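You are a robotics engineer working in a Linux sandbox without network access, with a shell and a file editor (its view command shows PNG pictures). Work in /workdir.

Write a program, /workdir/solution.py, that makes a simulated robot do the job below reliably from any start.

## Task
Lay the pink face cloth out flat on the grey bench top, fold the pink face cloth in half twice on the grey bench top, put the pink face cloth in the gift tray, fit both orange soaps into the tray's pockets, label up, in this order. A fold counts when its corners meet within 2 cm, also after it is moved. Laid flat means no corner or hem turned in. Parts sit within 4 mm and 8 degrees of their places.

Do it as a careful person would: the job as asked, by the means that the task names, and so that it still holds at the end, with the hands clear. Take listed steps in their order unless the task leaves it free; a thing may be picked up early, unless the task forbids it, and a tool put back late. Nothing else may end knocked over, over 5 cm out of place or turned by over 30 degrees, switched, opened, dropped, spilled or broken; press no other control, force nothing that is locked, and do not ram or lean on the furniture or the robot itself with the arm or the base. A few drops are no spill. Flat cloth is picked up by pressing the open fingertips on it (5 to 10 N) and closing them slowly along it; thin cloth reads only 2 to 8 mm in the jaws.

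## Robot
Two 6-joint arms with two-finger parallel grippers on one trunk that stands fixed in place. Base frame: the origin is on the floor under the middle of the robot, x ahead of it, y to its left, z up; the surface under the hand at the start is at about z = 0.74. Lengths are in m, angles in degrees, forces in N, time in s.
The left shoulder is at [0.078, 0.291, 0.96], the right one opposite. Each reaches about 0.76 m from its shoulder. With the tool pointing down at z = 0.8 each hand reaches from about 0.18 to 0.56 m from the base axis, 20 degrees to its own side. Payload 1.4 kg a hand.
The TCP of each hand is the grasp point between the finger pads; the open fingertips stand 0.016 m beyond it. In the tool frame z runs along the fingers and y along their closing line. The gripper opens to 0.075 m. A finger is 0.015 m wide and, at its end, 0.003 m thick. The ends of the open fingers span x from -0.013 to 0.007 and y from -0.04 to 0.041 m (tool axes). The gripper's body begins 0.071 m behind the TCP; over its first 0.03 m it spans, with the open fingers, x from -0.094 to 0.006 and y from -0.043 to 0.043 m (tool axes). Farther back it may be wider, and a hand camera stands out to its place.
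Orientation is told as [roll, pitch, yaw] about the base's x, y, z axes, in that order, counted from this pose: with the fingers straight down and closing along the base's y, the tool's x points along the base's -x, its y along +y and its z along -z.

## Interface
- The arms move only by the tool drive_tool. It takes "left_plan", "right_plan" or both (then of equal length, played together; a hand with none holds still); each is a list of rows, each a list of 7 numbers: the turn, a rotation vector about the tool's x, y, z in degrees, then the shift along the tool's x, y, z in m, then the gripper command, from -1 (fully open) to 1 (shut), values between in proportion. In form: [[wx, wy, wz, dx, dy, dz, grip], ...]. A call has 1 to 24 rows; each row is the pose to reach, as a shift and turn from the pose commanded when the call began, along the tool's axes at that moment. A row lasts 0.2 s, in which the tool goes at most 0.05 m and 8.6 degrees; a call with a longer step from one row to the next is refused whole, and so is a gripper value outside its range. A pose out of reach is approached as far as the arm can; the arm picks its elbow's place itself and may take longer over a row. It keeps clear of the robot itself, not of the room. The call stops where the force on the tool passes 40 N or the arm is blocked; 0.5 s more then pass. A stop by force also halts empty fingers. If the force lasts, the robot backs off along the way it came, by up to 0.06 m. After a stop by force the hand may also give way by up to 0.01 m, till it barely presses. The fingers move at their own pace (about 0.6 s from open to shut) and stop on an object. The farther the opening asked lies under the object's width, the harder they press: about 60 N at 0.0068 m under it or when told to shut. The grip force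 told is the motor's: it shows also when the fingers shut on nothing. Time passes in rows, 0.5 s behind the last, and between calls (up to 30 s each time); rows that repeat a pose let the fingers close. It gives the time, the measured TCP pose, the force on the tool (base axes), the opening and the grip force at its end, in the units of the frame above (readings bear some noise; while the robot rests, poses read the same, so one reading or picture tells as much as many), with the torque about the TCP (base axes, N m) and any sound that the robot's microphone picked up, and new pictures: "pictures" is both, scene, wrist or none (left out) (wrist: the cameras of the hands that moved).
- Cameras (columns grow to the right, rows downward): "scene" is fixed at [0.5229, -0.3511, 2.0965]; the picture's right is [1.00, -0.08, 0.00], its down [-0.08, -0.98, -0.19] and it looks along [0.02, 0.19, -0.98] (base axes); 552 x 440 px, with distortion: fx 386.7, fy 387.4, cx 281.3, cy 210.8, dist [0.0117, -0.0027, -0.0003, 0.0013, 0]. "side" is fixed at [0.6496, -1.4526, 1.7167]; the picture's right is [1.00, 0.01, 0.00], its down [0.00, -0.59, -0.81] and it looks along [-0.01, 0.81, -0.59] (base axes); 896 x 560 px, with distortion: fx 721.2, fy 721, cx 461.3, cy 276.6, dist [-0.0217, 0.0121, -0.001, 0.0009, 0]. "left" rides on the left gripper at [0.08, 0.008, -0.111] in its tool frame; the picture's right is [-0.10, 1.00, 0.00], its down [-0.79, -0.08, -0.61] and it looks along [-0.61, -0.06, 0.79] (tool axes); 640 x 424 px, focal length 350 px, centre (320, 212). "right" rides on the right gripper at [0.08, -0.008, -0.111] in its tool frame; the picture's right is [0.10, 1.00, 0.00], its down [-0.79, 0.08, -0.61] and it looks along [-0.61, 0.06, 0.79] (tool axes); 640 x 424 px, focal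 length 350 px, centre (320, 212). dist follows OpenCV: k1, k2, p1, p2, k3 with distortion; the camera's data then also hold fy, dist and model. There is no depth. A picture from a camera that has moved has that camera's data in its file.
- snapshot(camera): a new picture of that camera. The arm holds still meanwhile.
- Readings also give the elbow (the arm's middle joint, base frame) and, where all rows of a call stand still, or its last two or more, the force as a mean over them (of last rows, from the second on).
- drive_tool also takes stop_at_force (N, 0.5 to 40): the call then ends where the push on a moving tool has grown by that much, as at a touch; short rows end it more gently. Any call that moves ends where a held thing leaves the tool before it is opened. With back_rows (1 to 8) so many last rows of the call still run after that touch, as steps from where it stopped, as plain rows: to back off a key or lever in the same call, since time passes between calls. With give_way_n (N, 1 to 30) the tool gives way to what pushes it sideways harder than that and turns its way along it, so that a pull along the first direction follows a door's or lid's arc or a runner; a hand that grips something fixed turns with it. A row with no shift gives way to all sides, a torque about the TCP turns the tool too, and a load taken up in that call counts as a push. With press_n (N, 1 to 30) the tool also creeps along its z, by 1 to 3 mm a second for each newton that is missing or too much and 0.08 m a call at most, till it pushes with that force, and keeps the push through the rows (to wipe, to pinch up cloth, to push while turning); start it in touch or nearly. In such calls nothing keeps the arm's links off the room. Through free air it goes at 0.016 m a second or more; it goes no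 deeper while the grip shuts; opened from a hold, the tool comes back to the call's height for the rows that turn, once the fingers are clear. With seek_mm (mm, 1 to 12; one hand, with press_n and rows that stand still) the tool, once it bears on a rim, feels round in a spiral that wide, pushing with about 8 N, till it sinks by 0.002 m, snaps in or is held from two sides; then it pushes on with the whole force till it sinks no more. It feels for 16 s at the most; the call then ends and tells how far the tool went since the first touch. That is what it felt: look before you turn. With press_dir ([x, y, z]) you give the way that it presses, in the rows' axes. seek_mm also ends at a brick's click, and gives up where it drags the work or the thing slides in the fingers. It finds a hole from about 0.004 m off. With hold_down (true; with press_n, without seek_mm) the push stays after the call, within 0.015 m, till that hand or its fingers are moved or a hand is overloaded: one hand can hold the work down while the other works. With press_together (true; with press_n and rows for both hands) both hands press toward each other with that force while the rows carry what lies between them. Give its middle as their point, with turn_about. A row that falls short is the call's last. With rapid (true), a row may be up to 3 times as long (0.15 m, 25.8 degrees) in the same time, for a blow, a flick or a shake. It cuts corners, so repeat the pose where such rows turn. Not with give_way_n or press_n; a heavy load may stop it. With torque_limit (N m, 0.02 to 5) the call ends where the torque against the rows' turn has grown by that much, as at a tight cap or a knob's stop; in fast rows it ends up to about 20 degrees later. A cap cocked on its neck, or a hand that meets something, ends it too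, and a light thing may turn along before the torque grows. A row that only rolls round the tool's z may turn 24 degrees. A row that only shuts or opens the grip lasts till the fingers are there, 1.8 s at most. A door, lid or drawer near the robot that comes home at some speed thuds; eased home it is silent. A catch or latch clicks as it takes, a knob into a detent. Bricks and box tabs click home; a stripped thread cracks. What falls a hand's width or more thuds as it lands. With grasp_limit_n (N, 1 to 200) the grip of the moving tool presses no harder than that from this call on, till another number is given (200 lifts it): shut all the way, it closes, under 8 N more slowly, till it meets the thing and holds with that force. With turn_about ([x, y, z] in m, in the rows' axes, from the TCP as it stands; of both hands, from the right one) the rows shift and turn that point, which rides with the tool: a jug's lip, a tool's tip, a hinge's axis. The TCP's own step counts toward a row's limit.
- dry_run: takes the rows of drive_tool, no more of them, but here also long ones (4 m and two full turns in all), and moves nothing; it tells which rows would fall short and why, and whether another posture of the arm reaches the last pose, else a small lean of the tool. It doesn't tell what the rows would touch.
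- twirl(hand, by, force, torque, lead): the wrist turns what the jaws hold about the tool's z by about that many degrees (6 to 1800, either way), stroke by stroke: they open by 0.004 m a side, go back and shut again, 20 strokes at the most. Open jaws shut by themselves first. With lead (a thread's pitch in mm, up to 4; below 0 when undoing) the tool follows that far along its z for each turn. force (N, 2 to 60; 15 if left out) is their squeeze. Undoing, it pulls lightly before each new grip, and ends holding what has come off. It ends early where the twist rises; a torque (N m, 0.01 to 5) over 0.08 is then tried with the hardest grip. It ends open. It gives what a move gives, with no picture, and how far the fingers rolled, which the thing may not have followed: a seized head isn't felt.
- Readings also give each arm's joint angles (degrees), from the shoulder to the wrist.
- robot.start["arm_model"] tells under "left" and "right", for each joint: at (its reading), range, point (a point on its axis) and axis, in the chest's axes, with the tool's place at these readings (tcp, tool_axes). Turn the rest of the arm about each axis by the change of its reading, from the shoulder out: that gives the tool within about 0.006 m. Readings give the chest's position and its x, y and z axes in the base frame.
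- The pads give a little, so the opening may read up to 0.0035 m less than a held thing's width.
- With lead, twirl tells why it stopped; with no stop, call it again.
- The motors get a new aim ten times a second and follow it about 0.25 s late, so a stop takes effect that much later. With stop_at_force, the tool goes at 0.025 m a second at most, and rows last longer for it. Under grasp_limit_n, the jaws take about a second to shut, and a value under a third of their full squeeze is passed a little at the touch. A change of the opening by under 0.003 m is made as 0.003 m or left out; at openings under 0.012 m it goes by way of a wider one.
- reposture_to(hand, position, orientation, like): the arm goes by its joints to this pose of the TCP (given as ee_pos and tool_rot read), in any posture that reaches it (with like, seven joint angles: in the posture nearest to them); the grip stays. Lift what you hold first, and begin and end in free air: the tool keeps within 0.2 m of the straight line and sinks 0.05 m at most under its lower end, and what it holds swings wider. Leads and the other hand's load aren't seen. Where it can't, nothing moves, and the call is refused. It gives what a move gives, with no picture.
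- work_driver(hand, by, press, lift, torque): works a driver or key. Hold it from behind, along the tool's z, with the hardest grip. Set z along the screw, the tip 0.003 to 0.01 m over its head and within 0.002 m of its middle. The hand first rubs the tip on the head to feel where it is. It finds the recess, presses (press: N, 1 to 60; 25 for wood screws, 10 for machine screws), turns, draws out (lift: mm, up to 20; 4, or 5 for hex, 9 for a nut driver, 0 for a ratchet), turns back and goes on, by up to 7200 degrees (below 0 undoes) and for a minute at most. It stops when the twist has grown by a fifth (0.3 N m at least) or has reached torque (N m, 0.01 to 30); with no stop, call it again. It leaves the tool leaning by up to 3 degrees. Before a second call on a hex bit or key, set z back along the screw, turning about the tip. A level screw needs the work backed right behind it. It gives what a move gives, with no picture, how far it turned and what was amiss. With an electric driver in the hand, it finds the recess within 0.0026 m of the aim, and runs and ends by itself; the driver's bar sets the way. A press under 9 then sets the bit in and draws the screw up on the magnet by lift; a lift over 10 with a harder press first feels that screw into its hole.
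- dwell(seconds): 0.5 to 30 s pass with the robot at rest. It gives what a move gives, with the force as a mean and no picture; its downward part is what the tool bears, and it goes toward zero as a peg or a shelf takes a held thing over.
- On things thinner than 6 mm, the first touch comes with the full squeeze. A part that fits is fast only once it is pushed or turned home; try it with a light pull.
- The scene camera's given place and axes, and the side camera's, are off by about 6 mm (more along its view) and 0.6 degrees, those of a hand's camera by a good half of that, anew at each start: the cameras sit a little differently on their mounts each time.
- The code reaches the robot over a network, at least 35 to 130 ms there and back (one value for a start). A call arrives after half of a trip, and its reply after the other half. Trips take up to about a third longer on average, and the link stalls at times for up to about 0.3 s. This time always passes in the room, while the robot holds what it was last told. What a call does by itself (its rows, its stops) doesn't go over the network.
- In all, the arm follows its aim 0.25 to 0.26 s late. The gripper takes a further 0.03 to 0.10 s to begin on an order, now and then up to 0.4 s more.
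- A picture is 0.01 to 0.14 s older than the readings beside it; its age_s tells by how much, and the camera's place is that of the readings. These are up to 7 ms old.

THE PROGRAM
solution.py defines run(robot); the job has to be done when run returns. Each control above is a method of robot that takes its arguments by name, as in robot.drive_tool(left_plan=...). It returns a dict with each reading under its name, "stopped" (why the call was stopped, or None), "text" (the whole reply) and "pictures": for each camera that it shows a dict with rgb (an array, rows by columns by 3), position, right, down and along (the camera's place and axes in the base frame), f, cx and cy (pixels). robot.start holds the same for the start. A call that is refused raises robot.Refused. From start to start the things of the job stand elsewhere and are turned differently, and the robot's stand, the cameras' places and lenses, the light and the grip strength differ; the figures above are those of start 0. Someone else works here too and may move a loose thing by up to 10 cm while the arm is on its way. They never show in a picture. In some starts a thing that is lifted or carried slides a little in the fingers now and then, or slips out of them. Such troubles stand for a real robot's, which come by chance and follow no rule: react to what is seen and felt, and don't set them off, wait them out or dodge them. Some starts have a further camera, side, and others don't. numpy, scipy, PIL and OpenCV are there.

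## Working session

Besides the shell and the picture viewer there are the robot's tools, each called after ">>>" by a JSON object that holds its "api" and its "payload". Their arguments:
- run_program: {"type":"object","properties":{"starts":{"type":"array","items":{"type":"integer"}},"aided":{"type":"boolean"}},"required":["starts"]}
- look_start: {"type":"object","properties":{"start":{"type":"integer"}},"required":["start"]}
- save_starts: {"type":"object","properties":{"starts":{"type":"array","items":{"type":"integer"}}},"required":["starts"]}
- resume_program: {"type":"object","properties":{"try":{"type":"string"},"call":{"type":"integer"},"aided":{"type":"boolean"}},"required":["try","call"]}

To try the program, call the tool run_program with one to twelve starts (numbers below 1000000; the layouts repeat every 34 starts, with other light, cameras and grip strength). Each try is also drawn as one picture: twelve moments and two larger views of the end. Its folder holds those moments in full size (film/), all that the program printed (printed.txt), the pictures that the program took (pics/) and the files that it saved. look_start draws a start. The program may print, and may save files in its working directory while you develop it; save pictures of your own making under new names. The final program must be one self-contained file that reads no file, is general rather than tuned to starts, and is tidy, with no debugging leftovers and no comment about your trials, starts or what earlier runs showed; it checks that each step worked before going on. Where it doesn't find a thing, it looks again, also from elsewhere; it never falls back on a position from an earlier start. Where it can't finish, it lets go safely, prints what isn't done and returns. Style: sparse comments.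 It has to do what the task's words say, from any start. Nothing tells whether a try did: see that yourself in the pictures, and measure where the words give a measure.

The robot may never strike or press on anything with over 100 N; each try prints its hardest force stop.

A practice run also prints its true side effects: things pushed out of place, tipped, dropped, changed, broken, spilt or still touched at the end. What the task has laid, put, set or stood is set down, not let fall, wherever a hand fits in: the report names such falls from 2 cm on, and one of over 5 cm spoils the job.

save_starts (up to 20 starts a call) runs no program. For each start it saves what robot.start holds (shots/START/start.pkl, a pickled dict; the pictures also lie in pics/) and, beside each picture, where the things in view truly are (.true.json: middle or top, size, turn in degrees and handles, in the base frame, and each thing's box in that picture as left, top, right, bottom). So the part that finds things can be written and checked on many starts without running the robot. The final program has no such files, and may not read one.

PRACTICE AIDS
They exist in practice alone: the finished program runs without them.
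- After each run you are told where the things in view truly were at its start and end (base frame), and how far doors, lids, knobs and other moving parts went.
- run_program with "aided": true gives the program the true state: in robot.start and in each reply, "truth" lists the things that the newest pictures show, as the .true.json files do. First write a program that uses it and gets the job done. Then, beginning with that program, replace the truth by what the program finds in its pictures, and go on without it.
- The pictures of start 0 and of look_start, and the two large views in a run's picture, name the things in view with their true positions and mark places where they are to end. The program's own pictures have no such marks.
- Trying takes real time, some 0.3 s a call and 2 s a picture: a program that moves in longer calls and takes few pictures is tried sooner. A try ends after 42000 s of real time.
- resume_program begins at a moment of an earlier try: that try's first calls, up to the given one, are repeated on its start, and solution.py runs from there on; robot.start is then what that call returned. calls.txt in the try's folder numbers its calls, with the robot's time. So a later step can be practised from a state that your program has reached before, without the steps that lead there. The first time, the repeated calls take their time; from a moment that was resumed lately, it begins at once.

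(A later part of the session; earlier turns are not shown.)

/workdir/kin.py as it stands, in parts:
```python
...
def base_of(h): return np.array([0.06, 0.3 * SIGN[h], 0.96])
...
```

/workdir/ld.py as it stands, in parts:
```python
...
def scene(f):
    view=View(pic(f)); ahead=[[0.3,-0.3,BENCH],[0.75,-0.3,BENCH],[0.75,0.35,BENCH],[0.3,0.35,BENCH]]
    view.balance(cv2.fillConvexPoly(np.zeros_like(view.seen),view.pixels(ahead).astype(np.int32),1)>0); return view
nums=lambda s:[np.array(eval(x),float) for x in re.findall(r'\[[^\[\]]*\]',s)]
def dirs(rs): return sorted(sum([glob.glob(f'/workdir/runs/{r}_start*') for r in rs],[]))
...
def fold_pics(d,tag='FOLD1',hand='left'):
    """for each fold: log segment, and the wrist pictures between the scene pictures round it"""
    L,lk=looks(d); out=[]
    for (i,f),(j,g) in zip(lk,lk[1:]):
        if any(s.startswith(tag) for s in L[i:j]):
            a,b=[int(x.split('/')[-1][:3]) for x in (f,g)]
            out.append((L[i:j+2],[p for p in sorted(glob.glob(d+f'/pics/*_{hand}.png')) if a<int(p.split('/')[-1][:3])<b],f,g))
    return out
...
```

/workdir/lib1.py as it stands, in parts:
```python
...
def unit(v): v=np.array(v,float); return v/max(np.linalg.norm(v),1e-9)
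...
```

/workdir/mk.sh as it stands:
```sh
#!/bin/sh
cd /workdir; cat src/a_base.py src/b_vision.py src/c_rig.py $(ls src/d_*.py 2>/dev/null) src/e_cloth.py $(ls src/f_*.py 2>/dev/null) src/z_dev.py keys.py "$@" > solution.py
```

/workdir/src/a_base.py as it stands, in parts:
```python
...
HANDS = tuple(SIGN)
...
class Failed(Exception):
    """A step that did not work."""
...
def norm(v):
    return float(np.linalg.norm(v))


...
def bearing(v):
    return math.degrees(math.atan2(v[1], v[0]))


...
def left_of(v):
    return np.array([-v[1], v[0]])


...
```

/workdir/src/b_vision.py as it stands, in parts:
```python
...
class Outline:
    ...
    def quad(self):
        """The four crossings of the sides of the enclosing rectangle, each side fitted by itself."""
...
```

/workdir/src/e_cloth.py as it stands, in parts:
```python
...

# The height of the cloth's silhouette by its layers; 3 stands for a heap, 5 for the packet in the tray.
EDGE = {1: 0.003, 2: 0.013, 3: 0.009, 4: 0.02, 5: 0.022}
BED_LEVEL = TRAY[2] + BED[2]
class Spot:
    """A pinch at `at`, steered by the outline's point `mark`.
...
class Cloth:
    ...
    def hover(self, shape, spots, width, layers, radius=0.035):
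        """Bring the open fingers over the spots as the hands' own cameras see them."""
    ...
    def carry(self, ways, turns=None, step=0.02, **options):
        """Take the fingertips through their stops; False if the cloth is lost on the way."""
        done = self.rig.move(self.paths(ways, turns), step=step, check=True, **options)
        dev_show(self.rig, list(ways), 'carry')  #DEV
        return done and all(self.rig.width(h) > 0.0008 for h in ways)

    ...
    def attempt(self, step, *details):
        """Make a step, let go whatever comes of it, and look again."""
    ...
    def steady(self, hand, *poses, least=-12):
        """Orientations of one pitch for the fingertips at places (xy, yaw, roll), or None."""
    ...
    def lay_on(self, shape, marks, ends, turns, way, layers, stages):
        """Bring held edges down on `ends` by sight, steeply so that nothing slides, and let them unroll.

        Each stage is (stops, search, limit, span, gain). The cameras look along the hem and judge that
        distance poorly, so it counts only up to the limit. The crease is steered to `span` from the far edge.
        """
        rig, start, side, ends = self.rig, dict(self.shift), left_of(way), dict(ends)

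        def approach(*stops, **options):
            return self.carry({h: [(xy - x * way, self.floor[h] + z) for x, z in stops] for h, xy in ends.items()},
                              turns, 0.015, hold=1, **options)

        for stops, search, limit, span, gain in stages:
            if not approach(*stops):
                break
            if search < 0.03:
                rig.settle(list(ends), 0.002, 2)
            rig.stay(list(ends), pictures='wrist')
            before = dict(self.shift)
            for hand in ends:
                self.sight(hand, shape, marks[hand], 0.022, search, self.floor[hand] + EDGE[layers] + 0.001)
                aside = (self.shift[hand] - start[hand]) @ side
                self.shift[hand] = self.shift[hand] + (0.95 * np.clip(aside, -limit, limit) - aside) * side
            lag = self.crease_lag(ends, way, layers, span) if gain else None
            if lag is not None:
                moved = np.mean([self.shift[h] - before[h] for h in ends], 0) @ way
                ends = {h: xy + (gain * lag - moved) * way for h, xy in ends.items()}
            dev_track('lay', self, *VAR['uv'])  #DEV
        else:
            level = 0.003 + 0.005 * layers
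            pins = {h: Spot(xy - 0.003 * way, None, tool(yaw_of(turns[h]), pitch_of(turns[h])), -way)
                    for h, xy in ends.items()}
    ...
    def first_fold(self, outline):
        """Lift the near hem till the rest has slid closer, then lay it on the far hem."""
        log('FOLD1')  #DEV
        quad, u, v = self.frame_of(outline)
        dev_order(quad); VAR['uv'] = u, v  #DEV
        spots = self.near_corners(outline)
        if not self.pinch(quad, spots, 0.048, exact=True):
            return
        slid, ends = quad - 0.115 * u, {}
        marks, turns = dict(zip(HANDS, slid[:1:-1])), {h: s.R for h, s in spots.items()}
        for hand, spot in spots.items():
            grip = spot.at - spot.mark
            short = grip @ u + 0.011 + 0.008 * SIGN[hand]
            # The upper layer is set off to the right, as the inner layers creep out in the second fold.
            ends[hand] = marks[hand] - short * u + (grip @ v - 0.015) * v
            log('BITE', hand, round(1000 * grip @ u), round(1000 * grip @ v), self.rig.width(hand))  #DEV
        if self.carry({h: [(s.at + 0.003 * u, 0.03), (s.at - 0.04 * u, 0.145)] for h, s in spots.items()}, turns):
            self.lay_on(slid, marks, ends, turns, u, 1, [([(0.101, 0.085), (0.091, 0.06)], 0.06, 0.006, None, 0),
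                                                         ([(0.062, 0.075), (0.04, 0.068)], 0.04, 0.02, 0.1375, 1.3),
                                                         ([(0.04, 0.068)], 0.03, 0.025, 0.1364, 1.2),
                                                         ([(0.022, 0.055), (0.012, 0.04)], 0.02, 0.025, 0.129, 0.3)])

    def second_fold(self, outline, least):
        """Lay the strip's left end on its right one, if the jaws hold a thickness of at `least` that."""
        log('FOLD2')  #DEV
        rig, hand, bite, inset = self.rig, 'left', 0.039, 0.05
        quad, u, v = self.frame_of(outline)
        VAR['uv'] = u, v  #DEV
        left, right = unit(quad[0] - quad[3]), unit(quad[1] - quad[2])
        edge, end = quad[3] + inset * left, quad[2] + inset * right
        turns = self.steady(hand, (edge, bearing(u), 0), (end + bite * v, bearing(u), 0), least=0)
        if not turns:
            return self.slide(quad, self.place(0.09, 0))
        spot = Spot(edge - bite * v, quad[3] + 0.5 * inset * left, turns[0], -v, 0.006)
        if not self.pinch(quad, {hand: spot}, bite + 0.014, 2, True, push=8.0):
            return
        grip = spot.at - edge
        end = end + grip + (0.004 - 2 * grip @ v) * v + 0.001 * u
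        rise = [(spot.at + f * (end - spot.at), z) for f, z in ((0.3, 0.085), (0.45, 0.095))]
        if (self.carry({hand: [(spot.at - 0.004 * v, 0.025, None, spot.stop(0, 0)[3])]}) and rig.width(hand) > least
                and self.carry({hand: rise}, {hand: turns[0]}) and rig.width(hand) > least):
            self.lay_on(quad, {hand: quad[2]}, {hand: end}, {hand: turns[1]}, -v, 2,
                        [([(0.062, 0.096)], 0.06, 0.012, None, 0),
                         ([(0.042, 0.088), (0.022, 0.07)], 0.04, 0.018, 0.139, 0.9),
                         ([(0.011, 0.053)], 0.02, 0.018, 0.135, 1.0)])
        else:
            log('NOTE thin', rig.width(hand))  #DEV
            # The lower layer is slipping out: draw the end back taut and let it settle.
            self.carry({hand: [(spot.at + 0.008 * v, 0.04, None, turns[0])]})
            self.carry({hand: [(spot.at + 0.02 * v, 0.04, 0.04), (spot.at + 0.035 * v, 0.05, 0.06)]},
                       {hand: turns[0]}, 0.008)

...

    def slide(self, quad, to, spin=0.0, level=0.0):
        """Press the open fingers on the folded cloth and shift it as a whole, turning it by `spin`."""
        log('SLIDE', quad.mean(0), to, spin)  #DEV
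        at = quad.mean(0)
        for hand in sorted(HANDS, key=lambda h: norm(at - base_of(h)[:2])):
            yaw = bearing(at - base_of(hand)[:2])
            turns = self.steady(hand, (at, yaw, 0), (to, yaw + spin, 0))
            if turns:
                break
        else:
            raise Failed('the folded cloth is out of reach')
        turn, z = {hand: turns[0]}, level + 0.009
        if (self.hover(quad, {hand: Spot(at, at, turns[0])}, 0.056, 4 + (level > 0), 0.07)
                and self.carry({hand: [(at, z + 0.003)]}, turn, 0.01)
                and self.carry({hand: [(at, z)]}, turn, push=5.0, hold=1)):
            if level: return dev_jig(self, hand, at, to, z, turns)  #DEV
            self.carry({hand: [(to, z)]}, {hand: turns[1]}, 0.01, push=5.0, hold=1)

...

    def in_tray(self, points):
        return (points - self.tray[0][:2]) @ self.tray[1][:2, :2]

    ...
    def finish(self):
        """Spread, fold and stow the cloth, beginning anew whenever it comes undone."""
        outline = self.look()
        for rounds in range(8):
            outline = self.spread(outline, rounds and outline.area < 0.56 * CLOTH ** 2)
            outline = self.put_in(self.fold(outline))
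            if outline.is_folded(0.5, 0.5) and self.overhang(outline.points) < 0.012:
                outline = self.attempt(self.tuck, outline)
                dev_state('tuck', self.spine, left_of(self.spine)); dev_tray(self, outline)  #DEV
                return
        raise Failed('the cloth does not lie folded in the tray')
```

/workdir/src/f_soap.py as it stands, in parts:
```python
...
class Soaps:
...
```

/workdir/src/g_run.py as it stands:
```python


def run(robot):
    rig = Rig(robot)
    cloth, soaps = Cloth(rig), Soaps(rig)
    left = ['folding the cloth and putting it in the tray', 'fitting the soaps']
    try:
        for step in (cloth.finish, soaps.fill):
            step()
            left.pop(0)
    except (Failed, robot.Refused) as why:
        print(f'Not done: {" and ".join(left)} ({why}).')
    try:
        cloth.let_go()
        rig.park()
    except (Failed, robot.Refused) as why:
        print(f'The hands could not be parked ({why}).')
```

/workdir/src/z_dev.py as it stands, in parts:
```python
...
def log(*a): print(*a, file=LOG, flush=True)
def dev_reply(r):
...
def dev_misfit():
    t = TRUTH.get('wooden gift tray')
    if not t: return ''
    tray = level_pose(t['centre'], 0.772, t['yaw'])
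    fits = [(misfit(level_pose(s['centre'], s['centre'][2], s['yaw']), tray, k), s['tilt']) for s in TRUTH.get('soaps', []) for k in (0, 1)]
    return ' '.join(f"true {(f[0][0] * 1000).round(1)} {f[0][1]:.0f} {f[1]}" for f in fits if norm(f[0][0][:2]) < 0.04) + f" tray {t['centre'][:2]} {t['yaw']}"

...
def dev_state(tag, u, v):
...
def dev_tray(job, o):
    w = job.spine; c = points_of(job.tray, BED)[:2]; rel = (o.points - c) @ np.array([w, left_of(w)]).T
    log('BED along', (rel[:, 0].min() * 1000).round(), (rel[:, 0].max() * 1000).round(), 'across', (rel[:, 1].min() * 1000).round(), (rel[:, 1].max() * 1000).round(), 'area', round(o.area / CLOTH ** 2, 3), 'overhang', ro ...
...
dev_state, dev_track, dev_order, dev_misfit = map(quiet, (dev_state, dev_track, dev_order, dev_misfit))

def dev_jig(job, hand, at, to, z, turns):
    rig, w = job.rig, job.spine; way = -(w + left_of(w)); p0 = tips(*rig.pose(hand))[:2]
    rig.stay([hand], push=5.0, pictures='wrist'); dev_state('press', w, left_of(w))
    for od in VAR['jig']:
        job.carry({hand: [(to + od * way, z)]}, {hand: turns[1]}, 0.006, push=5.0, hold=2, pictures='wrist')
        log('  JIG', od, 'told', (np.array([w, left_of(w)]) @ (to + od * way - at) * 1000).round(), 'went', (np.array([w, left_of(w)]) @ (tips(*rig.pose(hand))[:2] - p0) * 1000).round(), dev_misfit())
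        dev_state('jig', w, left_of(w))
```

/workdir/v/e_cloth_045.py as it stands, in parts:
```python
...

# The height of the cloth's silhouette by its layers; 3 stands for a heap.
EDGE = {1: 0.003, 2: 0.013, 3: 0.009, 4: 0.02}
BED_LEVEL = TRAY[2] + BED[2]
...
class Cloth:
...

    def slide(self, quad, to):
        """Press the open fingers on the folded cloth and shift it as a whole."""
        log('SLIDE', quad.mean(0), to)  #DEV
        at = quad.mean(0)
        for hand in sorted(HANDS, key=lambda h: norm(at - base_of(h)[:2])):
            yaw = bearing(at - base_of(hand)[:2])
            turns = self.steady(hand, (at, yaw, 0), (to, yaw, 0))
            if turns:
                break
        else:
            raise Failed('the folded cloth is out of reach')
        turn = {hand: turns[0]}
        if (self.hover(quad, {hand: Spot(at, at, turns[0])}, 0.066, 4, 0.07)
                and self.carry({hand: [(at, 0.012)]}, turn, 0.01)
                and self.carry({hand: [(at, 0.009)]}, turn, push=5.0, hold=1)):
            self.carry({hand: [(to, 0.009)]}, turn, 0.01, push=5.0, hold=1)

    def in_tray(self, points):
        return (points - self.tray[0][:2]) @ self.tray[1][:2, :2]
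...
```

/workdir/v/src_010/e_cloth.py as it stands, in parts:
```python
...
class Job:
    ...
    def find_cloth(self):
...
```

```bash
cd /workdir && cp src/e_cloth.py v/e_cloth_046.py && cat > r18.py <<'EOF'
from ld import *
R=[]
br=lambda l:[np.array(x.split(),float) for x in re.findall(r'\[([^\]]*)\]',l)]
for d in dirs(sys.argv[1:]):
    fp=fold_pics(d,'FOLD1','left')
    if not fp: continue
    seg,ps,f0,f1=fp[0]
    if 'B-A' not in seg[-1]: continue
    (gr,orr),(gl,ol)=nums(seg[-1])[:2]
    if abs(gr)>40: continue
    q=find_cloth(scene(f0)).quad(); q=np.roll(q,-int(np.argmin((q+np.roll(q,-1,0))[:,0])),0)
    u=unit(q[2]+q[3]-q[0]-q[1]); v=left_of(u); B=np.array([u,v])
    k=[i for i,l in enumerate(seg) if l.startswith('BITE')][-1]
    sg=[l for l in seg[k:] if l.strip().startswith('sight')]
    if any('None' in l for l in sg) or len(sg)!=8: continue
    st=[br(l)[1] for l in sg[:2]]
    S=np.array([B@(sum(br(l))-st[i%2]) for i,l in enumerate(sg)]).reshape(4,2,2)
    t=nums([l for l in seg if l.startswith('TR')][-1])
    row=[(ol+orr)/2,gl-gr,(gl+gr)/2,S[3,0,0]-S[3,1,0],S[2,0,0]-S[2,1,0],S[3,:,1].mean(),S[2,:,1].mean(),S[3,0,1]-S[3,1,1],t[2][0]-t[6][0],(t[1][1]-t[2][1]+t[5][1]-t[6][1])/2]
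    R.append(row); print(d[-12:],np.round(row))
R=np.array(R); print('o skew gap tw4 tw3 as4 as3 dlat r h'); print(R.mean(0),R.std(0))
for k in (0,1):
  for cols in ([3],[4],[5],[3,5],[4,6],[3,5,7],[8],[8,9],[3,5,9]):
    X=np.c_[R[:,cols],np.ones(len(R))]; b=np.linalg.lstsq(X,R[:,k],rcond=None)[0]; print(k,cols,b,(R[:,k]-X@b).std().round(1))
EOF
python3 r18.py 044 045 046
```

```text
046_start104 [-16.   9.   2. -25. -17.  -3.  -5.   1. -15. -16.]
046_start106 [-16.  17.  -2.   2.   5. -10.  -9.   7.   4. -14.]
046_start107 [ -4. -16.  -3. -33. -33.   5.   6.  27. -25.  -9.]
046_start108 [ -8.  -6.  -3. -50. -53.  20.  22.  13. -36. -10.]
046_start110 [ -8.  -2.   0. -36. -37.   5.   6.   8. -22. -12.]
046_start112 [-12.   5.  -8. -19. -17.  -1.  -1.   5. -17. -14.]
046_start113 [-12.   7.  -6. -30. -32.   5.   8.   5. -24. -14.]
046_start115 [-18.   8.  -6. -21. -16.   2.  -1.  13. -16. -18.]
046_start119 [ -8.  -9.  -8. -29. -27.   8.   9.   1. -27. -12.]
046_start121 [-14.   7.  -4. -20. -17.  -0.  -1.  -6. -21. -18.]
046_start122 [-16.  -3.  -4. -21. -20.  -1.   1.  -2. -19. -11.]
046_start123 [-19.  13.  -2.   5.   9.  -6.  -5.   7.   0. -12.]
o skew gap tw4 tw3 as4 as3 dlat r h
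[-12.42   2.5   -3.5  -23.06 -21.25   1.86   2.39   6.6  -18.17 -13.33] [ 4.49  9.3   2.84 14.48 16.44  7.3   7.99  8.2  10.56  2.85]
0 [3] [ -0.23 -17.73] 3.0
0 [4] [ -0.21 -16.92] 2.8
0 [5] [  0.42 -13.19] 3.3
0 [3, 5] [ -0.21   0.06 -17.25] 3.0
0 [4, 6] [ -0.22  -0.02 -17.09] 2.8
0 [3, 5, 7] [ -0.22  -0.05   0.19 -18.76] 2.6
0 [8] [ -0.3  -17.96] 3.1
0 [8, 9] [-0.26  0.66 -8.37] 2.5
0 [3, 5, 9] [-0.24 -0.1   0.65 -9.05] 2.5
1 [3] [ 0.47 13.25] 6.4
1 [4] [ 0.42 11.36] 6.3
1 [5] [-0.88  4.13] 6.7
1 [3, 5] [ 0.35 -0.27 10.96] 6.3
1 [4, 6] [ 0.31 -0.24  9.68] 6.2
1 [3, 5, 7] [ 0.37 -0.12 -0.27 13.16] 6.0
1 [8] [ 0.68 14.86] 5.9
1 [8, 9] [ 0.58 -1.52 -7.19] 4.1
1 [3, 5, 9] [ 0.43  0.09 -1.53 -8.25] 4.9
```

```bash
cd /workdir && python3 - <<'EOF'
import re
s=open('src/e_cloth.py').read()
def rep(a,b):
    global s
    assert s.count(a)==1,(s.count(a),a); s=s.replace(a,b)
rep("""; 3 stands for a heap, 5 for the packet in the tray.
EDGE = {1: 0.003, 2: 0.013, 3: 0.009, 4: 0.02, 5: 0.022}""","""; 3 stands for a heap.
EDGE = {1: 0.003, 2: 0.013, 3: 0.009, 4: 0.02}""")
a=s.index("    def slide("); b=s.index("    def in_tray")
s=s[:a]+'''    def slide(self, quad, to):
        """Press the open fingers on the folded cloth and shift it as a whole."""
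        log('SLIDE', quad.mean(0), to)  #DEV
        at = quad.mean(0)
        for hand in sorted(HANDS, key=lambda h: norm(at - base_of(h)[:2])):
            yaw = bearing(at - base_of(hand)[:2])
            turns = self.steady(hand, (at, yaw, 0), (to, yaw, 0))
            if turns:
                break
        else:
            raise Failed('the folded cloth is out of reach')
        turn = {hand: turns[0]}
        if (self.hover(quad, {hand: Spot(at, at, turns[0])}, 0.056, 4, 0.07)
                and self.carry({hand: [(at, 0.012)]}, turn, 0.01)
                and self.carry({hand: [(at, 0.009)]}, turn, push=5.0, hold=1)):
            self.carry({hand: [(to, 0.009)]}, turn, 0.01, push=5.0, hold=1)

'''+s[b:]
rep("""                outline = self.attempt(self.tuck, outline)
                dev_state('tuck', self.spine, left_of(self.spine)); dev_tray(self, outline)  #DEV
""","")
rep("""        Each stage is (stops, search, limit, span, gain). The cameras look along the hem and judge that
        distance poorly, so it counts only up to the limit. The crease is steered to `span` from the far edge.
""","""        Each stage is (stops, search, trust, span, gain). The cameras look along the hem and judge that
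        distance poorly, so it counts only by a share. The crease is steered to `span` from the far edge.
""")
rep("for stops, search, limit, span, gain in stages:","for stops, search, trust, span, gain in stages:")
rep("""                aside = (self.shift[hand] - start[hand]) @ side
                self.shift[hand] = self.shift[hand] + (0.95 * np.clip(aside, -limit, limit) - aside) * side
""","""            seen = np.array([self.shift[h] - start[h] for h in ends])
            # Where the lower layer has swung round, the upper one unrolls aslant.
            swing = (seen[0] - seen[1]) @ way + 0.021 if len(seen) > 1 else 0.0
            aside = trust * np.clip(seen.mean(0) @ side + 0.27 * swing, -0.025, 0.025)
            log('  ASIDE', round(1000 * swing), (seen @ side * 1000).round(), round(1000 * aside))  #DEV
            for hand, change in zip(ends, seen):
                self.shift[hand] = self.shift[hand] + (aside - change @ side) * side
""")
rep("(grip @ v - 0.015) * v","(grip @ v - 0.0135) * v")
rep("0.06, 0.006, None, 0),","0.06, 0.4, None, 0),")
rep("0.04, 0.02, 0.1375, 1.3),","0.04, 0.9, 0.1375, 1.3),")
rep("0.03, 0.025, 0.1364, 1.2),","0.03, 0.95, 0.1364, 1.2),")
rep("0.02, 0.025, 0.129, 0.3)])","0.02, 0.95, 0.129, 0.3)])")
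rep("""        grip = spot.at - edge
        end = end + grip + (0.004 - 2 * grip @ v) * v + 0.001 * u
""","""        # The hand keeps its distance from the first crease.
        crease = unit(quad[0] - quad[1])
        end = spot.at + ((end + edge - 2 * spot.at) @ v + 0.004) * crease - 0.001 * left_of(crease)
""")
rep("0.06, 0.012, None, 0),","0.06, 0.2, None, 0),")
rep("0.04, 0.018, 0.139, 0.9),","0.04, 0.2, 0.136, 0.9),")
rep("0.02, 0.018, 0.135, 1.0)])","0.02, 0.2, 0.132, 1.0)])")
open('src/e_cloth.py','w').write(s)
z=open('src/z_dev.py').read(); z=z[:z.index("\ndef dev_jig")]; open('src/z_dev.py','w').write(z)
EOF
cat > src/x33.py <<'EOF'
real_run=run
def run(robot):
    dev_reply(robot.start); VAR['cap']=CAP
    Soaps.fill=lambda self:None
    try: real_run(robot)
    except Exception: log('  | EXC',traceback.format_exc()[-600:])
    log('END',NOW[0],dev_misfit())
CAP=330
EOF
./mk.sh src/g_run.py src/x33.py; W=0.0104 SEQ="[0,1,2,3,4,4,6]" python3 fake.py 4; grep EXC -A12 log.txt; grep -E 'ASIDE|FOLD|STOW' log.txt; ls runs | tail -3
```

```text
4 167.80000000000004
FOLD1
  ASIDE 58 [4. 0.] 7
  ASIDE 58 [7. 7.] 20
  ASIDE 58 [20. 20.] 24
  ASIDE 58 [24. 24.] 24
FOLD2
  ASIDE 0 [11.] 2
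  ASIDE 0 [11.] 2
  ASIDE 0 [7.] 1
STOW
046_start121
046_start122
046_start123
```

>>> {"api": "run_program", "payload": {"starts": [124,125,126,127,128,129,130,131,132,133,134,135], "aided": true}}

```text
start 124: the program ran to its end; ended at 213 s after 164 calls; force stops 0; side effects: none; picture: runs/047_start124/film.png
truly, at the start (base frame, m): pink face cloth middle [0.577, 0.281, 0.757], its own corners [[0.554, 0.291, 0.743], [0.449, 0.281, 0.745], [0.486, 0.268, 0.76], [0.64, 0.197, 0.743]], 36% lying open; grey bench top top [0.545, -0.13, 0.74], turned -90.0 degrees; gift tray top [0.484, -0.338, 0.745], turned 144.0 degrees; wooden gift tray middle [0.459, -0.32, 0.756], turned 144.0 degrees; lemongrass guest soap middle [0.24, -0.231, 0.754], turned -90.0 degrees; lemongrass guest soap middle [0.24, -0.309, 0.754], turned -90.0 degrees; white soap tray middle [0.24, -0.27, 0.744], turned -90.0 degrees
truly, at the end (base frame, m): pink face cloth middle [0.488, -0.346, 0.76], its own corners [[0.493, -0.421, 0.771], [0.488, -0.436, 0.763], [0.495, -0.437, 0.751], [0.502, -0.433, 0.748]], 27% lying open; grey bench top top [0.545, -0.13, 0.74], turned -90.0 degrees; gift tray top [0.484, -0.338, 0.745], turned 144.0 degrees; wooden gift tray middle [0.459, -0.32, 0.756], turned 144.0 degrees; lemongrass guest soap middle [0.24, -0.231, 0.754], turned -90.0 degrees; lemongrass guest soap middle [0.24, -0.309, 0.754], turned -90.0 degrees; white soap tray middle [0.24, -0.27, 0.744], turned -90.0 degrees

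start 125: the program ran to its end; ended at 356 s after 246 calls; force stops 5, the hardest at 60 N; side effects: none; picture: runs/047_start125/film.png
truly, at the start (base frame, m): pink face cloth middle [0.656, 0.208, 0.756], its own corners [[0.648, 0.233, 0.743], [0.528, 0.194, 0.746], [0.586, 0.108, 0.744], [0.743, 0.146, 0.743]], 42% lying open; grey bench top top [0.595, -0.23, 0.74], turned -90.0 degrees; gift tray top [0.546, -0.365, 0.745], turned -137.0 degrees; wooden gift tray middle [0.523, -0.386, 0.756], turned -137.0 degrees; lemongrass guest soap middle [0.285, -0.326, 0.754], turned -90.0 degrees; lemongrass guest soap middle [0.285, -0.404, 0.754], turned -90.0 degrees; white soap tray middle [0.285, -0.365, 0.744], turned -90.0 degrees
truly, at the end (base frame, m): pink face cloth middle [0.426, 0.128, 0.752], its own corners [[0.503, 0.084, 0.764], [0.498, 0.081, 0.759], [0.499, 0.071, 0.749], [0.503, 0.083, 0.743]], 27% lying open; grey bench top top [0.595, -0.23, 0.74], turned -90.0 degrees; gift tray top [0.546, -0.365, 0.745], turned -137.0 degrees; wooden gift tray middle [0.523, -0.386, 0.756], turned -137.0 degrees; lemongrass guest soap middle [0.285, -0.326, 0.754], turned -90.0 degrees; lemongrass guest soap middle [0.285, -0.404, 0.754], turned -90.0 degrees; white soap tray middle [0.285, -0.365, 0.744], turned -90.0 degrees

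start 126: the program ran to its end; ended at 260 s after 195 calls; force stops 0; side effects: none; picture: runs/047_start126/film.png
truly, at the start (base frame, m): pink face cloth middle [0.573, 0.309, 0.758], its own corners [[0.562, 0.331, 0.743], [0.447, 0.269, 0.745], [0.499, 0.247, 0.765], [0.663, 0.266, 0.744]], 37% lying open; grey bench top top [0.545, -0.08, 0.74], turned -90.0 degrees; gift tray top [0.516, -0.122, 0.745], turned -164.0 degrees; wooden gift tray middle [0.487, -0.131, 0.756], turned -164.0 degrees; lemongrass guest soap middle [0.232, -0.165, 0.754], turned -91.0 degrees; lemongrass guest soap middle [0.231, -0.243, 0.754], turned -91.0 degrees; white soap tray middle [0.232, -0.204, 0.744], turned -91.0 degrees
truly, at the end (base frame, m): pink face cloth middle [0.511, -0.128, 0.76], its own corners [[0.477, -0.199, 0.768], [0.458, -0.2, 0.748], [0.464, -0.199, 0.754], [0.46, -0.197, 0.765]], 25% lying open; grey bench top top [0.545, -0.08, 0.74], turned -90.0 degrees; gift tray top [0.516, -0.122, 0.745], turned -164.0 degrees; wooden gift tray middle [0.486, -0.131, 0.756], turned -164.0 degrees; lemongrass guest soap middle [0.232, -0.165, 0.754], turned -91.0 degrees; lemongrass guest soap middle [0.231, -0.243, 0.754], turned -91.0 degrees; white soap tray middle [0.232, -0.204, 0.744], turned -91.0 degrees

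start 127: the program ran to its end; ended at 238 s after 171 calls; force stops 0; side effects: none; picture: runs/047_start127/film.png
truly, at the start (base frame, m): pink face cloth middle [0.635, 0.331, 0.757], its own corners [[0.621, 0.351, 0.743], [0.517, 0.278, 0.745], [0.607, 0.216, 0.743], [0.739, 0.304, 0.743]], 42% lying open; grey bench top top [0.545, -0.08, 0.74], turned -90.0 degrees; gift tray top [0.494, -0.246, 0.745], turned -176.0 degrees; wooden gift tray middle [0.463, -0.247, 0.756], turned -176.0 degrees; lemongrass guest soap middle [0.245, -0.183, 0.754], turned -88.0 degrees; lemongrass guest soap middle [0.249, -0.261, 0.754], turned -88.0 degrees; white soap tray middle [0.247, -0.222, 0.744], turned -88.0 degrees
truly, at the end (base frame, m): pink face cloth middle [0.493, -0.241, 0.761], its own corners [[0.546, -0.295, 0.768], [0.541, -0.31, 0.766], [0.551, -0.306, 0.753], [0.544, -0.307, 0.748]], 25% lying open; grey bench top top [0.545, -0.08, 0.74], turned -90.0 degrees; gift tray top [0.494, -0.246, 0.745], turned -176.0 degrees; wooden gift tray middle [0.463, -0.247, 0.756], turned -176.0 degrees; lemongrass guest soap middle [0.245, -0.183, 0.754], turned -88.0 degrees; lemongrass guest soap middle [0.249, -0.261, 0.754], turned -88.0 degrees; white soap tray middle [0.247, -0.222, 0.744], turned -88.0 degrees

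start 128: the program ran to its end; ended at 359 s after 200 calls; force stops 0; side effects: none; picture: runs/047_start128/film.png
truly, at the start (base frame, m): pink face cloth middle [0.571, 0.231, 0.758], its own corners [[0.551, 0.254, 0.743], [0.446, 0.227, 0.745], [0.48, 0.222, 0.762], [0.642, 0.149, 0.743]], 35% lying open; grey bench top top [0.545, -0.18, 0.74], turned -90.0 degrees; gift tray top [0.415, -0.39, 0.745], turned 76.0 degrees; wooden gift tray middle [0.422, -0.36, 0.756], turned 76.0 degrees; lemongrass guest soap middle [0.237, -0.279, 0.754], turned -95.0 degrees; lemongrass guest soap middle [0.231, -0.356, 0.754], turned -95.0 degrees; white soap tray middle [0.234, -0.317, 0.744], turned -95.0 degrees
truly, at the end (base frame, m): pink face cloth middle [0.375, 0.204, 0.756], its own corners [[0.493, 0.179, 0.743], [0.366, 0.272, 0.743], [0.377, 0.197, 0.743], [0.459, 0.168, 0.744]], 34% lying open; grey bench top top [0.545, -0.18, 0.74], turned -90.0 degrees; gift tray top [0.415, -0.39, 0.745], turned 76.0 degrees; wooden gift tray middle [0.422, -0.36, 0.756], turned 76.0 degrees; lemongrass guest soap middle [0.237, -0.279, 0.754], turned -95.0 degrees; lemongrass guest soap middle [0.231, -0.356, 0.754], turned -95.0 degrees; white soap tray middle [0.234, -0.317, 0.744], turned -95.0 degrees

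start 129: the program ran to its end; ended at 191 s after 151 calls; force stops 0; side effects: none; picture: runs/047_start129/film.png
truly, at the start (base frame, m): pink face cloth middle [0.587, 0.232, 0.757], its own corners [[0.579, 0.258, 0.743], [0.461, 0.209, 0.75], [0.521, 0.136, 0.751], [0.679, 0.176, 0.743]], 41% lying open; grey bench top top [0.545, -0.18, 0.74], turned -90.0 degrees; gift tray top [0.47, -0.243, 0.745], turned -113.0 degrees; wooden gift tray middle [0.458, -0.272, 0.756], turned -113.0 degrees; lemongrass guest soap middle [0.232, -0.26, 0.754], turned -83.0 degrees; lemongrass guest soap middle [0.241, -0.337, 0.754], turned -83.0 degrees; white soap tray middle [0.236, -0.299, 0.744], turned -83.0 degrees
truly, at the end (base frame, m): pink face cloth middle [0.478, -0.248, 0.762], its own corners [[0.5, -0.319, 0.769], [0.491, -0.33, 0.765], [0.492, -0.331, 0.753], [0.493, -0.328, 0.748]], 25% lying open; grey bench top top [0.545, -0.18, 0.74], turned -90.0 degrees; gift tray top [0.47, -0.243, 0.745], turned -113.0 degrees; wooden gift tray middle [0.458, -0.272, 0.756], turned -113.0 degrees; lemongrass guest soap middle [0.232, -0.26, 0.754], turned -83.0 degrees; lemongrass guest soap middle [0.241, -0.337, 0.754], turned -83.0 degrees; white soap tray middle [0.236, -0.299, 0.744], turned -83.0 degrees

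start 130: the program ran to its end; ended at 226 s after 168 calls; force stops 0; side effects: none; picture: runs/047_start130/film.png
truly, at the start (base frame, m): pink face cloth middle [0.611, 0.4, 0.758], its own corners [[0.602, 0.425, 0.743], [0.483, 0.389, 0.745], [0.523, 0.35, 0.76], [0.685, 0.327, 0.743]], 38% lying open; grey bench top top [0.645, -0.03, 0.74], turned -90.0 degrees; gift tray top [0.567, -0.256, 0.745], turned 106.0 degrees; wooden gift tray middle [0.558, -0.226, 0.756], turned 106.0 degrees; lemongrass guest soap middle [0.345, -0.107, 0.754], turned -92.0 degrees; lemongrass guest soap middle [0.342, -0.185, 0.754], turned -92.0 degrees; white soap tray middle [0.344, -0.146, 0.744], turned -92.0 degrees
truly, at the end (base frame, m): pink face cloth middle [0.573, -0.26, 0.76], its own corners [[0.523, -0.324, 0.77], [0.518, -0.32, 0.761], [0.52, -0.318, 0.748], [0.531, -0.328, 0.748]], 26% lying open; grey bench top top [0.645, -0.03, 0.74], turned -90.0 degrees; gift tray top [0.567, -0.256, 0.745], turned 106.0 degrees; wooden gift tray middle [0.558, -0.226, 0.756], turned 106.0 degrees; lemongrass guest soap middle [0.345, -0.107, 0.754], turned -92.0 degrees; lemongrass guest soap middle [0.342, -0.185, 0.754], turned -92.0 degrees; white soap tray middle [0.344, -0.146, 0.744], turned -92.0 degrees

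start 131: the program ran to its end; ended at 203 s after 161 calls; force stops 0; side effects: none; picture: runs/047_start131/film.png
truly, at the start (base frame, m): pink face cloth middle [0.549, 0.19, 0.758], its own corners [[0.549, 0.216, 0.742], [0.422, 0.211, 0.745], [0.452, 0.161, 0.76], [0.607, 0.104, 0.743]], 39% lying open; grey bench top top [0.545, -0.23, 0.74], turned -90.0 degrees; gift tray top [0.42, -0.467, 0.745], turned 90.0 degrees; wooden gift tray middle [0.42, -0.436, 0.756], turned 90.0 degrees; lemongrass guest soap middle [0.249, -0.308, 0.754], turned -114.0 degrees; lemongrass guest soap middle [0.217, -0.379, 0.754], turned -114.0 degrees; white soap tray middle [0.233, -0.344, 0.744], turned -114.0 degrees
truly, at the end (base frame, m): pink face cloth middle [0.421, -0.479, 0.761], its own corners [[0.361, -0.522, 0.77], [0.36, -0.536, 0.759], [0.353, -0.53, 0.752], [0.357, -0.528, 0.748]], 24% lying open; grey bench top top [0.545, -0.23, 0.74], turned -90.0 degrees; gift tray top [0.42, -0.467, 0.745], turned 90.0 degrees; wooden gift tray middle [0.42, -0.436, 0.756], turned 90.0 degrees; lemongrass guest soap middle [0.249, -0.308, 0.754], turned -114.0 degrees; lemongrass guest soap middle [0.217, -0.379, 0.754], turned -114.0 degrees; white soap tray middle [0.233, -0.344, 0.744], turned -114.0 degrees

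start 132: the program ran to its end; ended at 216 s after 158 calls; force stops 0; side effects: none; picture: runs/047_start132/film.png
truly, at the start (base frame, m): pink face cloth middle [0.565, 0.276, 0.757], its own corners [[0.559, 0.306, 0.743], [0.438, 0.279, 0.747], [0.476, 0.211, 0.751], [0.64, 0.2, 0.743]], 41% lying open; grey bench top top [0.545, -0.18, 0.74], turned -90.0 degrees; gift tray top [0.459, -0.402, 0.745], turned 103.0 degrees; wooden gift tray middle [0.452, -0.372, 0.756], turned 103.0 degrees; lemongrass guest soap middle [0.229, -0.265, 0.754], turned -77.0 degrees; lemongrass guest soap middle [0.246, -0.341, 0.754], turned -77.0 degrees; white soap tray middle [0.238, -0.303, 0.744], turned -77.0 degrees
truly, at the end (base frame, m): pink face cloth middle [0.46, -0.405, 0.76], its own corners [[0.52, -0.455, 0.771], [0.523, -0.471, 0.76], [0.53, -0.459, 0.753], [0.524, -0.457, 0.748]], 25% lying open; grey bench top top [0.545, -0.18, 0.74], turned -90.0 degrees; gift tray top [0.459, -0.402, 0.745], turned 103.0 degrees; wooden gift tray middle [0.452, -0.372, 0.756], turned 103.0 degrees; lemongrass guest soap middle [0.229, -0.265, 0.754], turned -77.0 degrees; lemongrass guest soap middle [0.246, -0.341, 0.754], turned -77.0 degrees; white soap tray middle [0.238, -0.303, 0.744], turned -77.0 degrees

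start 133: the program ran to its end; ended at 341 s after 202 calls; force stops 0; side effects: none; picture: runs/047_start133/film.png
truly, at the start (base frame, m): pink face cloth middle [0.588, 0.396, 0.757], its own corners [[0.589, 0.424, 0.743], [0.459, 0.42, 0.745], [0.491, 0.345, 0.756], [0.653, 0.316, 0.743]], 40% lying open; grey bench top top [0.545, -0.03, 0.74], turned -90.0 degrees; gift tray top [0.466, -0.112, 0.745], turned -106.0 degrees; wooden gift tray middle [0.458, -0.142, 0.756], turned -106.0 degrees; lemongrass guest soap middle [0.251, -0.133, 0.754], turned -98.0 degrees; lemongrass guest soap middle [0.24, -0.21, 0.754], turned -98.0 degrees; white soap tray middle [0.246, -0.171, 0.744], turned -98.0 degrees
truly, at the end (base frame, m): pink face cloth middle [0.588, 0.396, 0.757], its own corners [[0.589, 0.424, 0.743], [0.459, 0.42, 0.745], [0.491, 0.345, 0.756], [0.653, 0.316, 0.743]], 40% lying open; grey bench top top [0.545, -0.03, 0.74], turned -90.0 degrees; gift tray top [0.466, -0.112, 0.745], turned -106.0 degrees; wooden gift tray middle [0.458, -0.142, 0.756], turned -106.0 degrees; lemongrass guest soap middle [0.251, -0.133, 0.754], turned -98.0 degrees; lemongrass guest soap middle [0.24, -0.21, 0.754], turned -98.0 degrees; white soap tray middle [0.246, -0.171, 0.744], turned -98.0 degrees

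start 134: the program ran to its end; ended at 225 s after 177 calls; force stops 0; side effects: none; picture: runs/047_start134/film.png
truly, at the start (base frame, m): pink face cloth middle [0.489, 0.306, 0.755], its own corners [[0.485, 0.336, 0.742], [0.363, 0.337, 0.748], [0.398, 0.205, 0.743], [0.558, 0.219, 0.743]], 48% lying open; grey bench top top [0.545, -0.13, 0.74], turned -90.0 degrees; gift tray top [0.511, -0.253, 0.745], turned 162.0 degrees; wooden gift tray middle [0.481, -0.244, 0.756], turned 162.0 degrees; lemongrass guest soap middle [0.251, -0.226, 0.754], turned -94.0 degrees; lemongrass guest soap middle [0.245, -0.304, 0.754], turned -94.0 degrees; white soap tray middle [0.248, -0.265, 0.744], turned -94.0 degrees
truly, at the end (base frame, m): pink face cloth middle [0.514, -0.261, 0.76], its own corners [[0.545, -0.333, 0.773], [0.53, -0.341, 0.775], [0.529, -0.34, 0.755], [0.542, -0.336, 0.748]], 26% lying open; grey bench top top [0.545, -0.13, 0.74], turned -90.0 degrees; gift tray top [0.511, -0.253, 0.745], turned 162.0 degrees; wooden gift tray middle [0.481, -0.244, 0.756], turned 162.0 degrees; lemongrass guest soap middle [0.251, -0.226, 0.754], turned -94.0 degrees; lemongrass guest soap middle [0.245, -0.304, 0.754], turned -94.0 degrees; white soap tray middle [0.248, -0.265, 0.744], turned -94.0 degrees

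start 135: the program ran to its end; ended at 213 s after 154 calls; force stops 0; side effects: none; picture: runs/047_start135/film.png
truly, at the start (base frame, m): pink face cloth middle [0.558, 0.271, 0.756], its own corners [[0.548, 0.295, 0.743], [0.43, 0.263, 0.745], [0.481, 0.191, 0.752], [0.643, 0.202, 0.743]], 40% lying open; grey bench top top [0.545, -0.13, 0.74], turned -90.0 degrees; gift tray top [0.461, -0.246, 0.745], turned -119.0 degrees; wooden gift tray middle [0.445, -0.273, 0.756], turned -119.0 degrees; lemongrass guest soap middle [0.232, -0.236, 0.754], turned -103.0 degrees; lemongrass guest soap middle [0.214, -0.312, 0.754], turned -103.0 degrees; white soap tray middle [0.223, -0.274, 0.744], turned -103.0 degrees
truly, at the end (base frame, m): pink face cloth middle [0.469, -0.252, 0.761], its own corners [[0.485, -0.332, 0.769], [0.481, -0.334, 0.764], [0.487, -0.333, 0.751], [0.501, -0.332, 0.748]], 27% lying open; grey bench top top [0.545, -0.13, 0.74], turned -90.0 degrees; gift tray top [0.461, -0.246, 0.745], turned -119.0 degrees; wooden gift tray middle [0.445, -0.273, 0.756], turned -119.0 degrees; lemongrass guest soap middle [0.232, -0.236, 0.754], turned -103.0 degrees; lemongrass guest soap middle [0.214, -0.312, 0.754], turned -103.0 degrees; white soap tray middle [0.223, -0.274, 0.744], turned -103.0 degrees
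```

```bash
cd /workdir; cat > st.sh <<'EOF'
#!/bin/sh
for d in /workdir/runs/$1_start*; do echo "== ${d##*start}"; grep -E "^ST (fold1|fold2|stow)|NOTE|stopped|EXC|^SLIDE|^SHAKE${2:+|$2}" $d/log.txt | sed 's/ z \[.*top/ top/' | cut -c1-130; done
EOF
chmod +x st.sh; ./st.sh 047
```

```text
== 124
  | ['stopped in row 5 (right hand): the held thing left the tool; the commanded pose is now the measured one']
NOTE again
NOTE again
ST fold1 B-A[-3, -8] C-D[-6, -7] top 23 t=127
ST fold2 B[-8, 2] C[-11, 5] D[3, 17] max=19 top 43 t=165
NOTE again
ST stow B[-7, 3] C[-11, 10] D[5, 14] max=16 top 44 t=212
== 125
  | ['stopped in row 3 (right hand): the arm was blocked (hand on something outside); the commanded pose is now the measured one']
ST fold1 B-A[-6, -12] C-D[-1, -19] top 25 t=156
NOTE thin 0.0056
ST fold2 B-A[-9, 7] C-D[-16, 1] top 23 t=181
ST fold2 B[-12, 7] C[0, 6] D[3, 2] max=15 top 41 t=222
  | ['stopped in row 13 (right hand): the force on the tool passed its limit at 40 N (the readings are from after the stop); the c
  | ['stopped in row 3 (right hand): the force on the tool passed its limit at 40 N (the readings are from after the stop); the co
ST stow B[-12, 7] C[0, 5] D[3, 2] max=15 top 41 t=262
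ST stow B[-12, 7] C[0, 5] D[3, 2] max=15 top 41 t=285
  | ['stopped in row 3 (right hand): the arm was blocked (hand on something outside); the commanded pose is now the measured one']
  | ['stopped in row 2 (right hand): the force on the tool passed its limit at 40 N (the readings are from after the stop); the co
ST stow B[-11, 6] C[-1, 5] D[1, 0] max=14 top 41 t=319
  | ['stopped in row 15 (right hand): the force on the tool passed its limit at 52 N (the readings are from after the stop); the c
  | ['stopped in row 4 (right hand): the force on the tool passed its limit at 60 N (the readings are from after the stop); the co
ST stow B[-11, 6] C[-1, 5] D[1, 0] max=14 top 41 t=355
  | EXC Traceback (most recent call last):
== 126
NOTE doubled
NOTE again
NOTE again
ST fold1 B-A[-5, -2] C-D[-1, -5] top 16 t=178
ST fold2 B[-2, 5] C[0, 2] D[14, -2] max=17 top 34 t=217
ST stow B[6, -1] C[3, 2] D[18, -5] max=19 top 42 t=260
== 127
NOTE doubled
  | ['stopped in row 7 (left hand): the held thing left the tool; the commanded pose is now the measured one']
NOTE again
ST fold1 B-A[2, -6] C-D[-1, -9] top 23 t=162
ST fold2 B[-5, -2] C[-6, 6] D[8, 3] max=14 top 44 t=198
ST stow B[1, -7] C[-3, 3] D[12, -2] max=16 top 45 t=238
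== 128
  | ['stopped in row 12 (right hand): the held thing left the tool; the commanded pose is now the measured one']
SHAKE left [0.306 0.164] False
  | EXC ion.py", line 1932, in run
== 129
ST fold1 B-A[-2, -6] C-D[-1, -9] top 23 t=114
ST fold2 B[-6, 1] C[-4, 3] D[8, 6] max=15 top 43 t=151
ST stow B[-3, 0] C[-3, 1] D[11, -3] max=14 top 49 t=191
== 130
ST fold1 B-A[-11, -14] C-D[2, -17] top 26 t=144
ST fold2 B[-14, 11] C[-12, 9] D[-5, 11] max=17 top 43 t=182
ST stow B[-8, 12] C[-11, 11] D[-7, 6] max=15 top 42 t=226
== 131
NOTE again
NOTE again
ST fold1 B-A[-13, -18] C-D[12, -20] top 21 t=119
ST fold2 B[-19, 13] C[-11, 10] D[-10, 31] max=33 top 42 t=160
ST stow B[-4, -2] C[3, -8] D[4, 6] max=14 top 48 t=203
== 132
ST fold1 B-A[4, -2] C-D[3, -9] top 23 t=123
ST fold2 B[-4, -5] C[-4, -1] D[13, 7] max=21 top 45 t=163
NOTE again
NOTE again
ST stow B[-3, -5] C[-13, 4] D[3, 3] max=16 top 44 t=216
== 133
SHAKE left [0.553 0.465] False
SHAKE left [0.481 0.434] False
SHAKE left [0.481 0.434] False
SHAKE left [0.51  0.365] False
SHAKE left [0.51  0.364] False
SHAKE left [0.515 0.465] False
SHAKE left [0.481 0.434] False
SHAKE left [0.515 0.465] False
  | EXC ion.py", line 1932, in run
== 134
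ST fold1 B-A[-9, -11] C-D[-8, -9] top 23 t=136
ST fold2 B[-10, 8] C[-10, 9] D[4, 1] max=16 top 43 t=176
NOTE again
NOTE again
ST stow B[-8, 11] C[-9, 10] D[4, -2] max=17 top 47 t=225
== 135
ST fold1 B-A[-10, -17] C-D[0, -16] top 23 t=127
ST fold2 B[-15, 10] C[-12, 12] D[-7, 12] max=18 top 44 t=170
ST stow B[-8, 11] C[-12, 16] D[-8, 14] max=20 top 43 t=212
```

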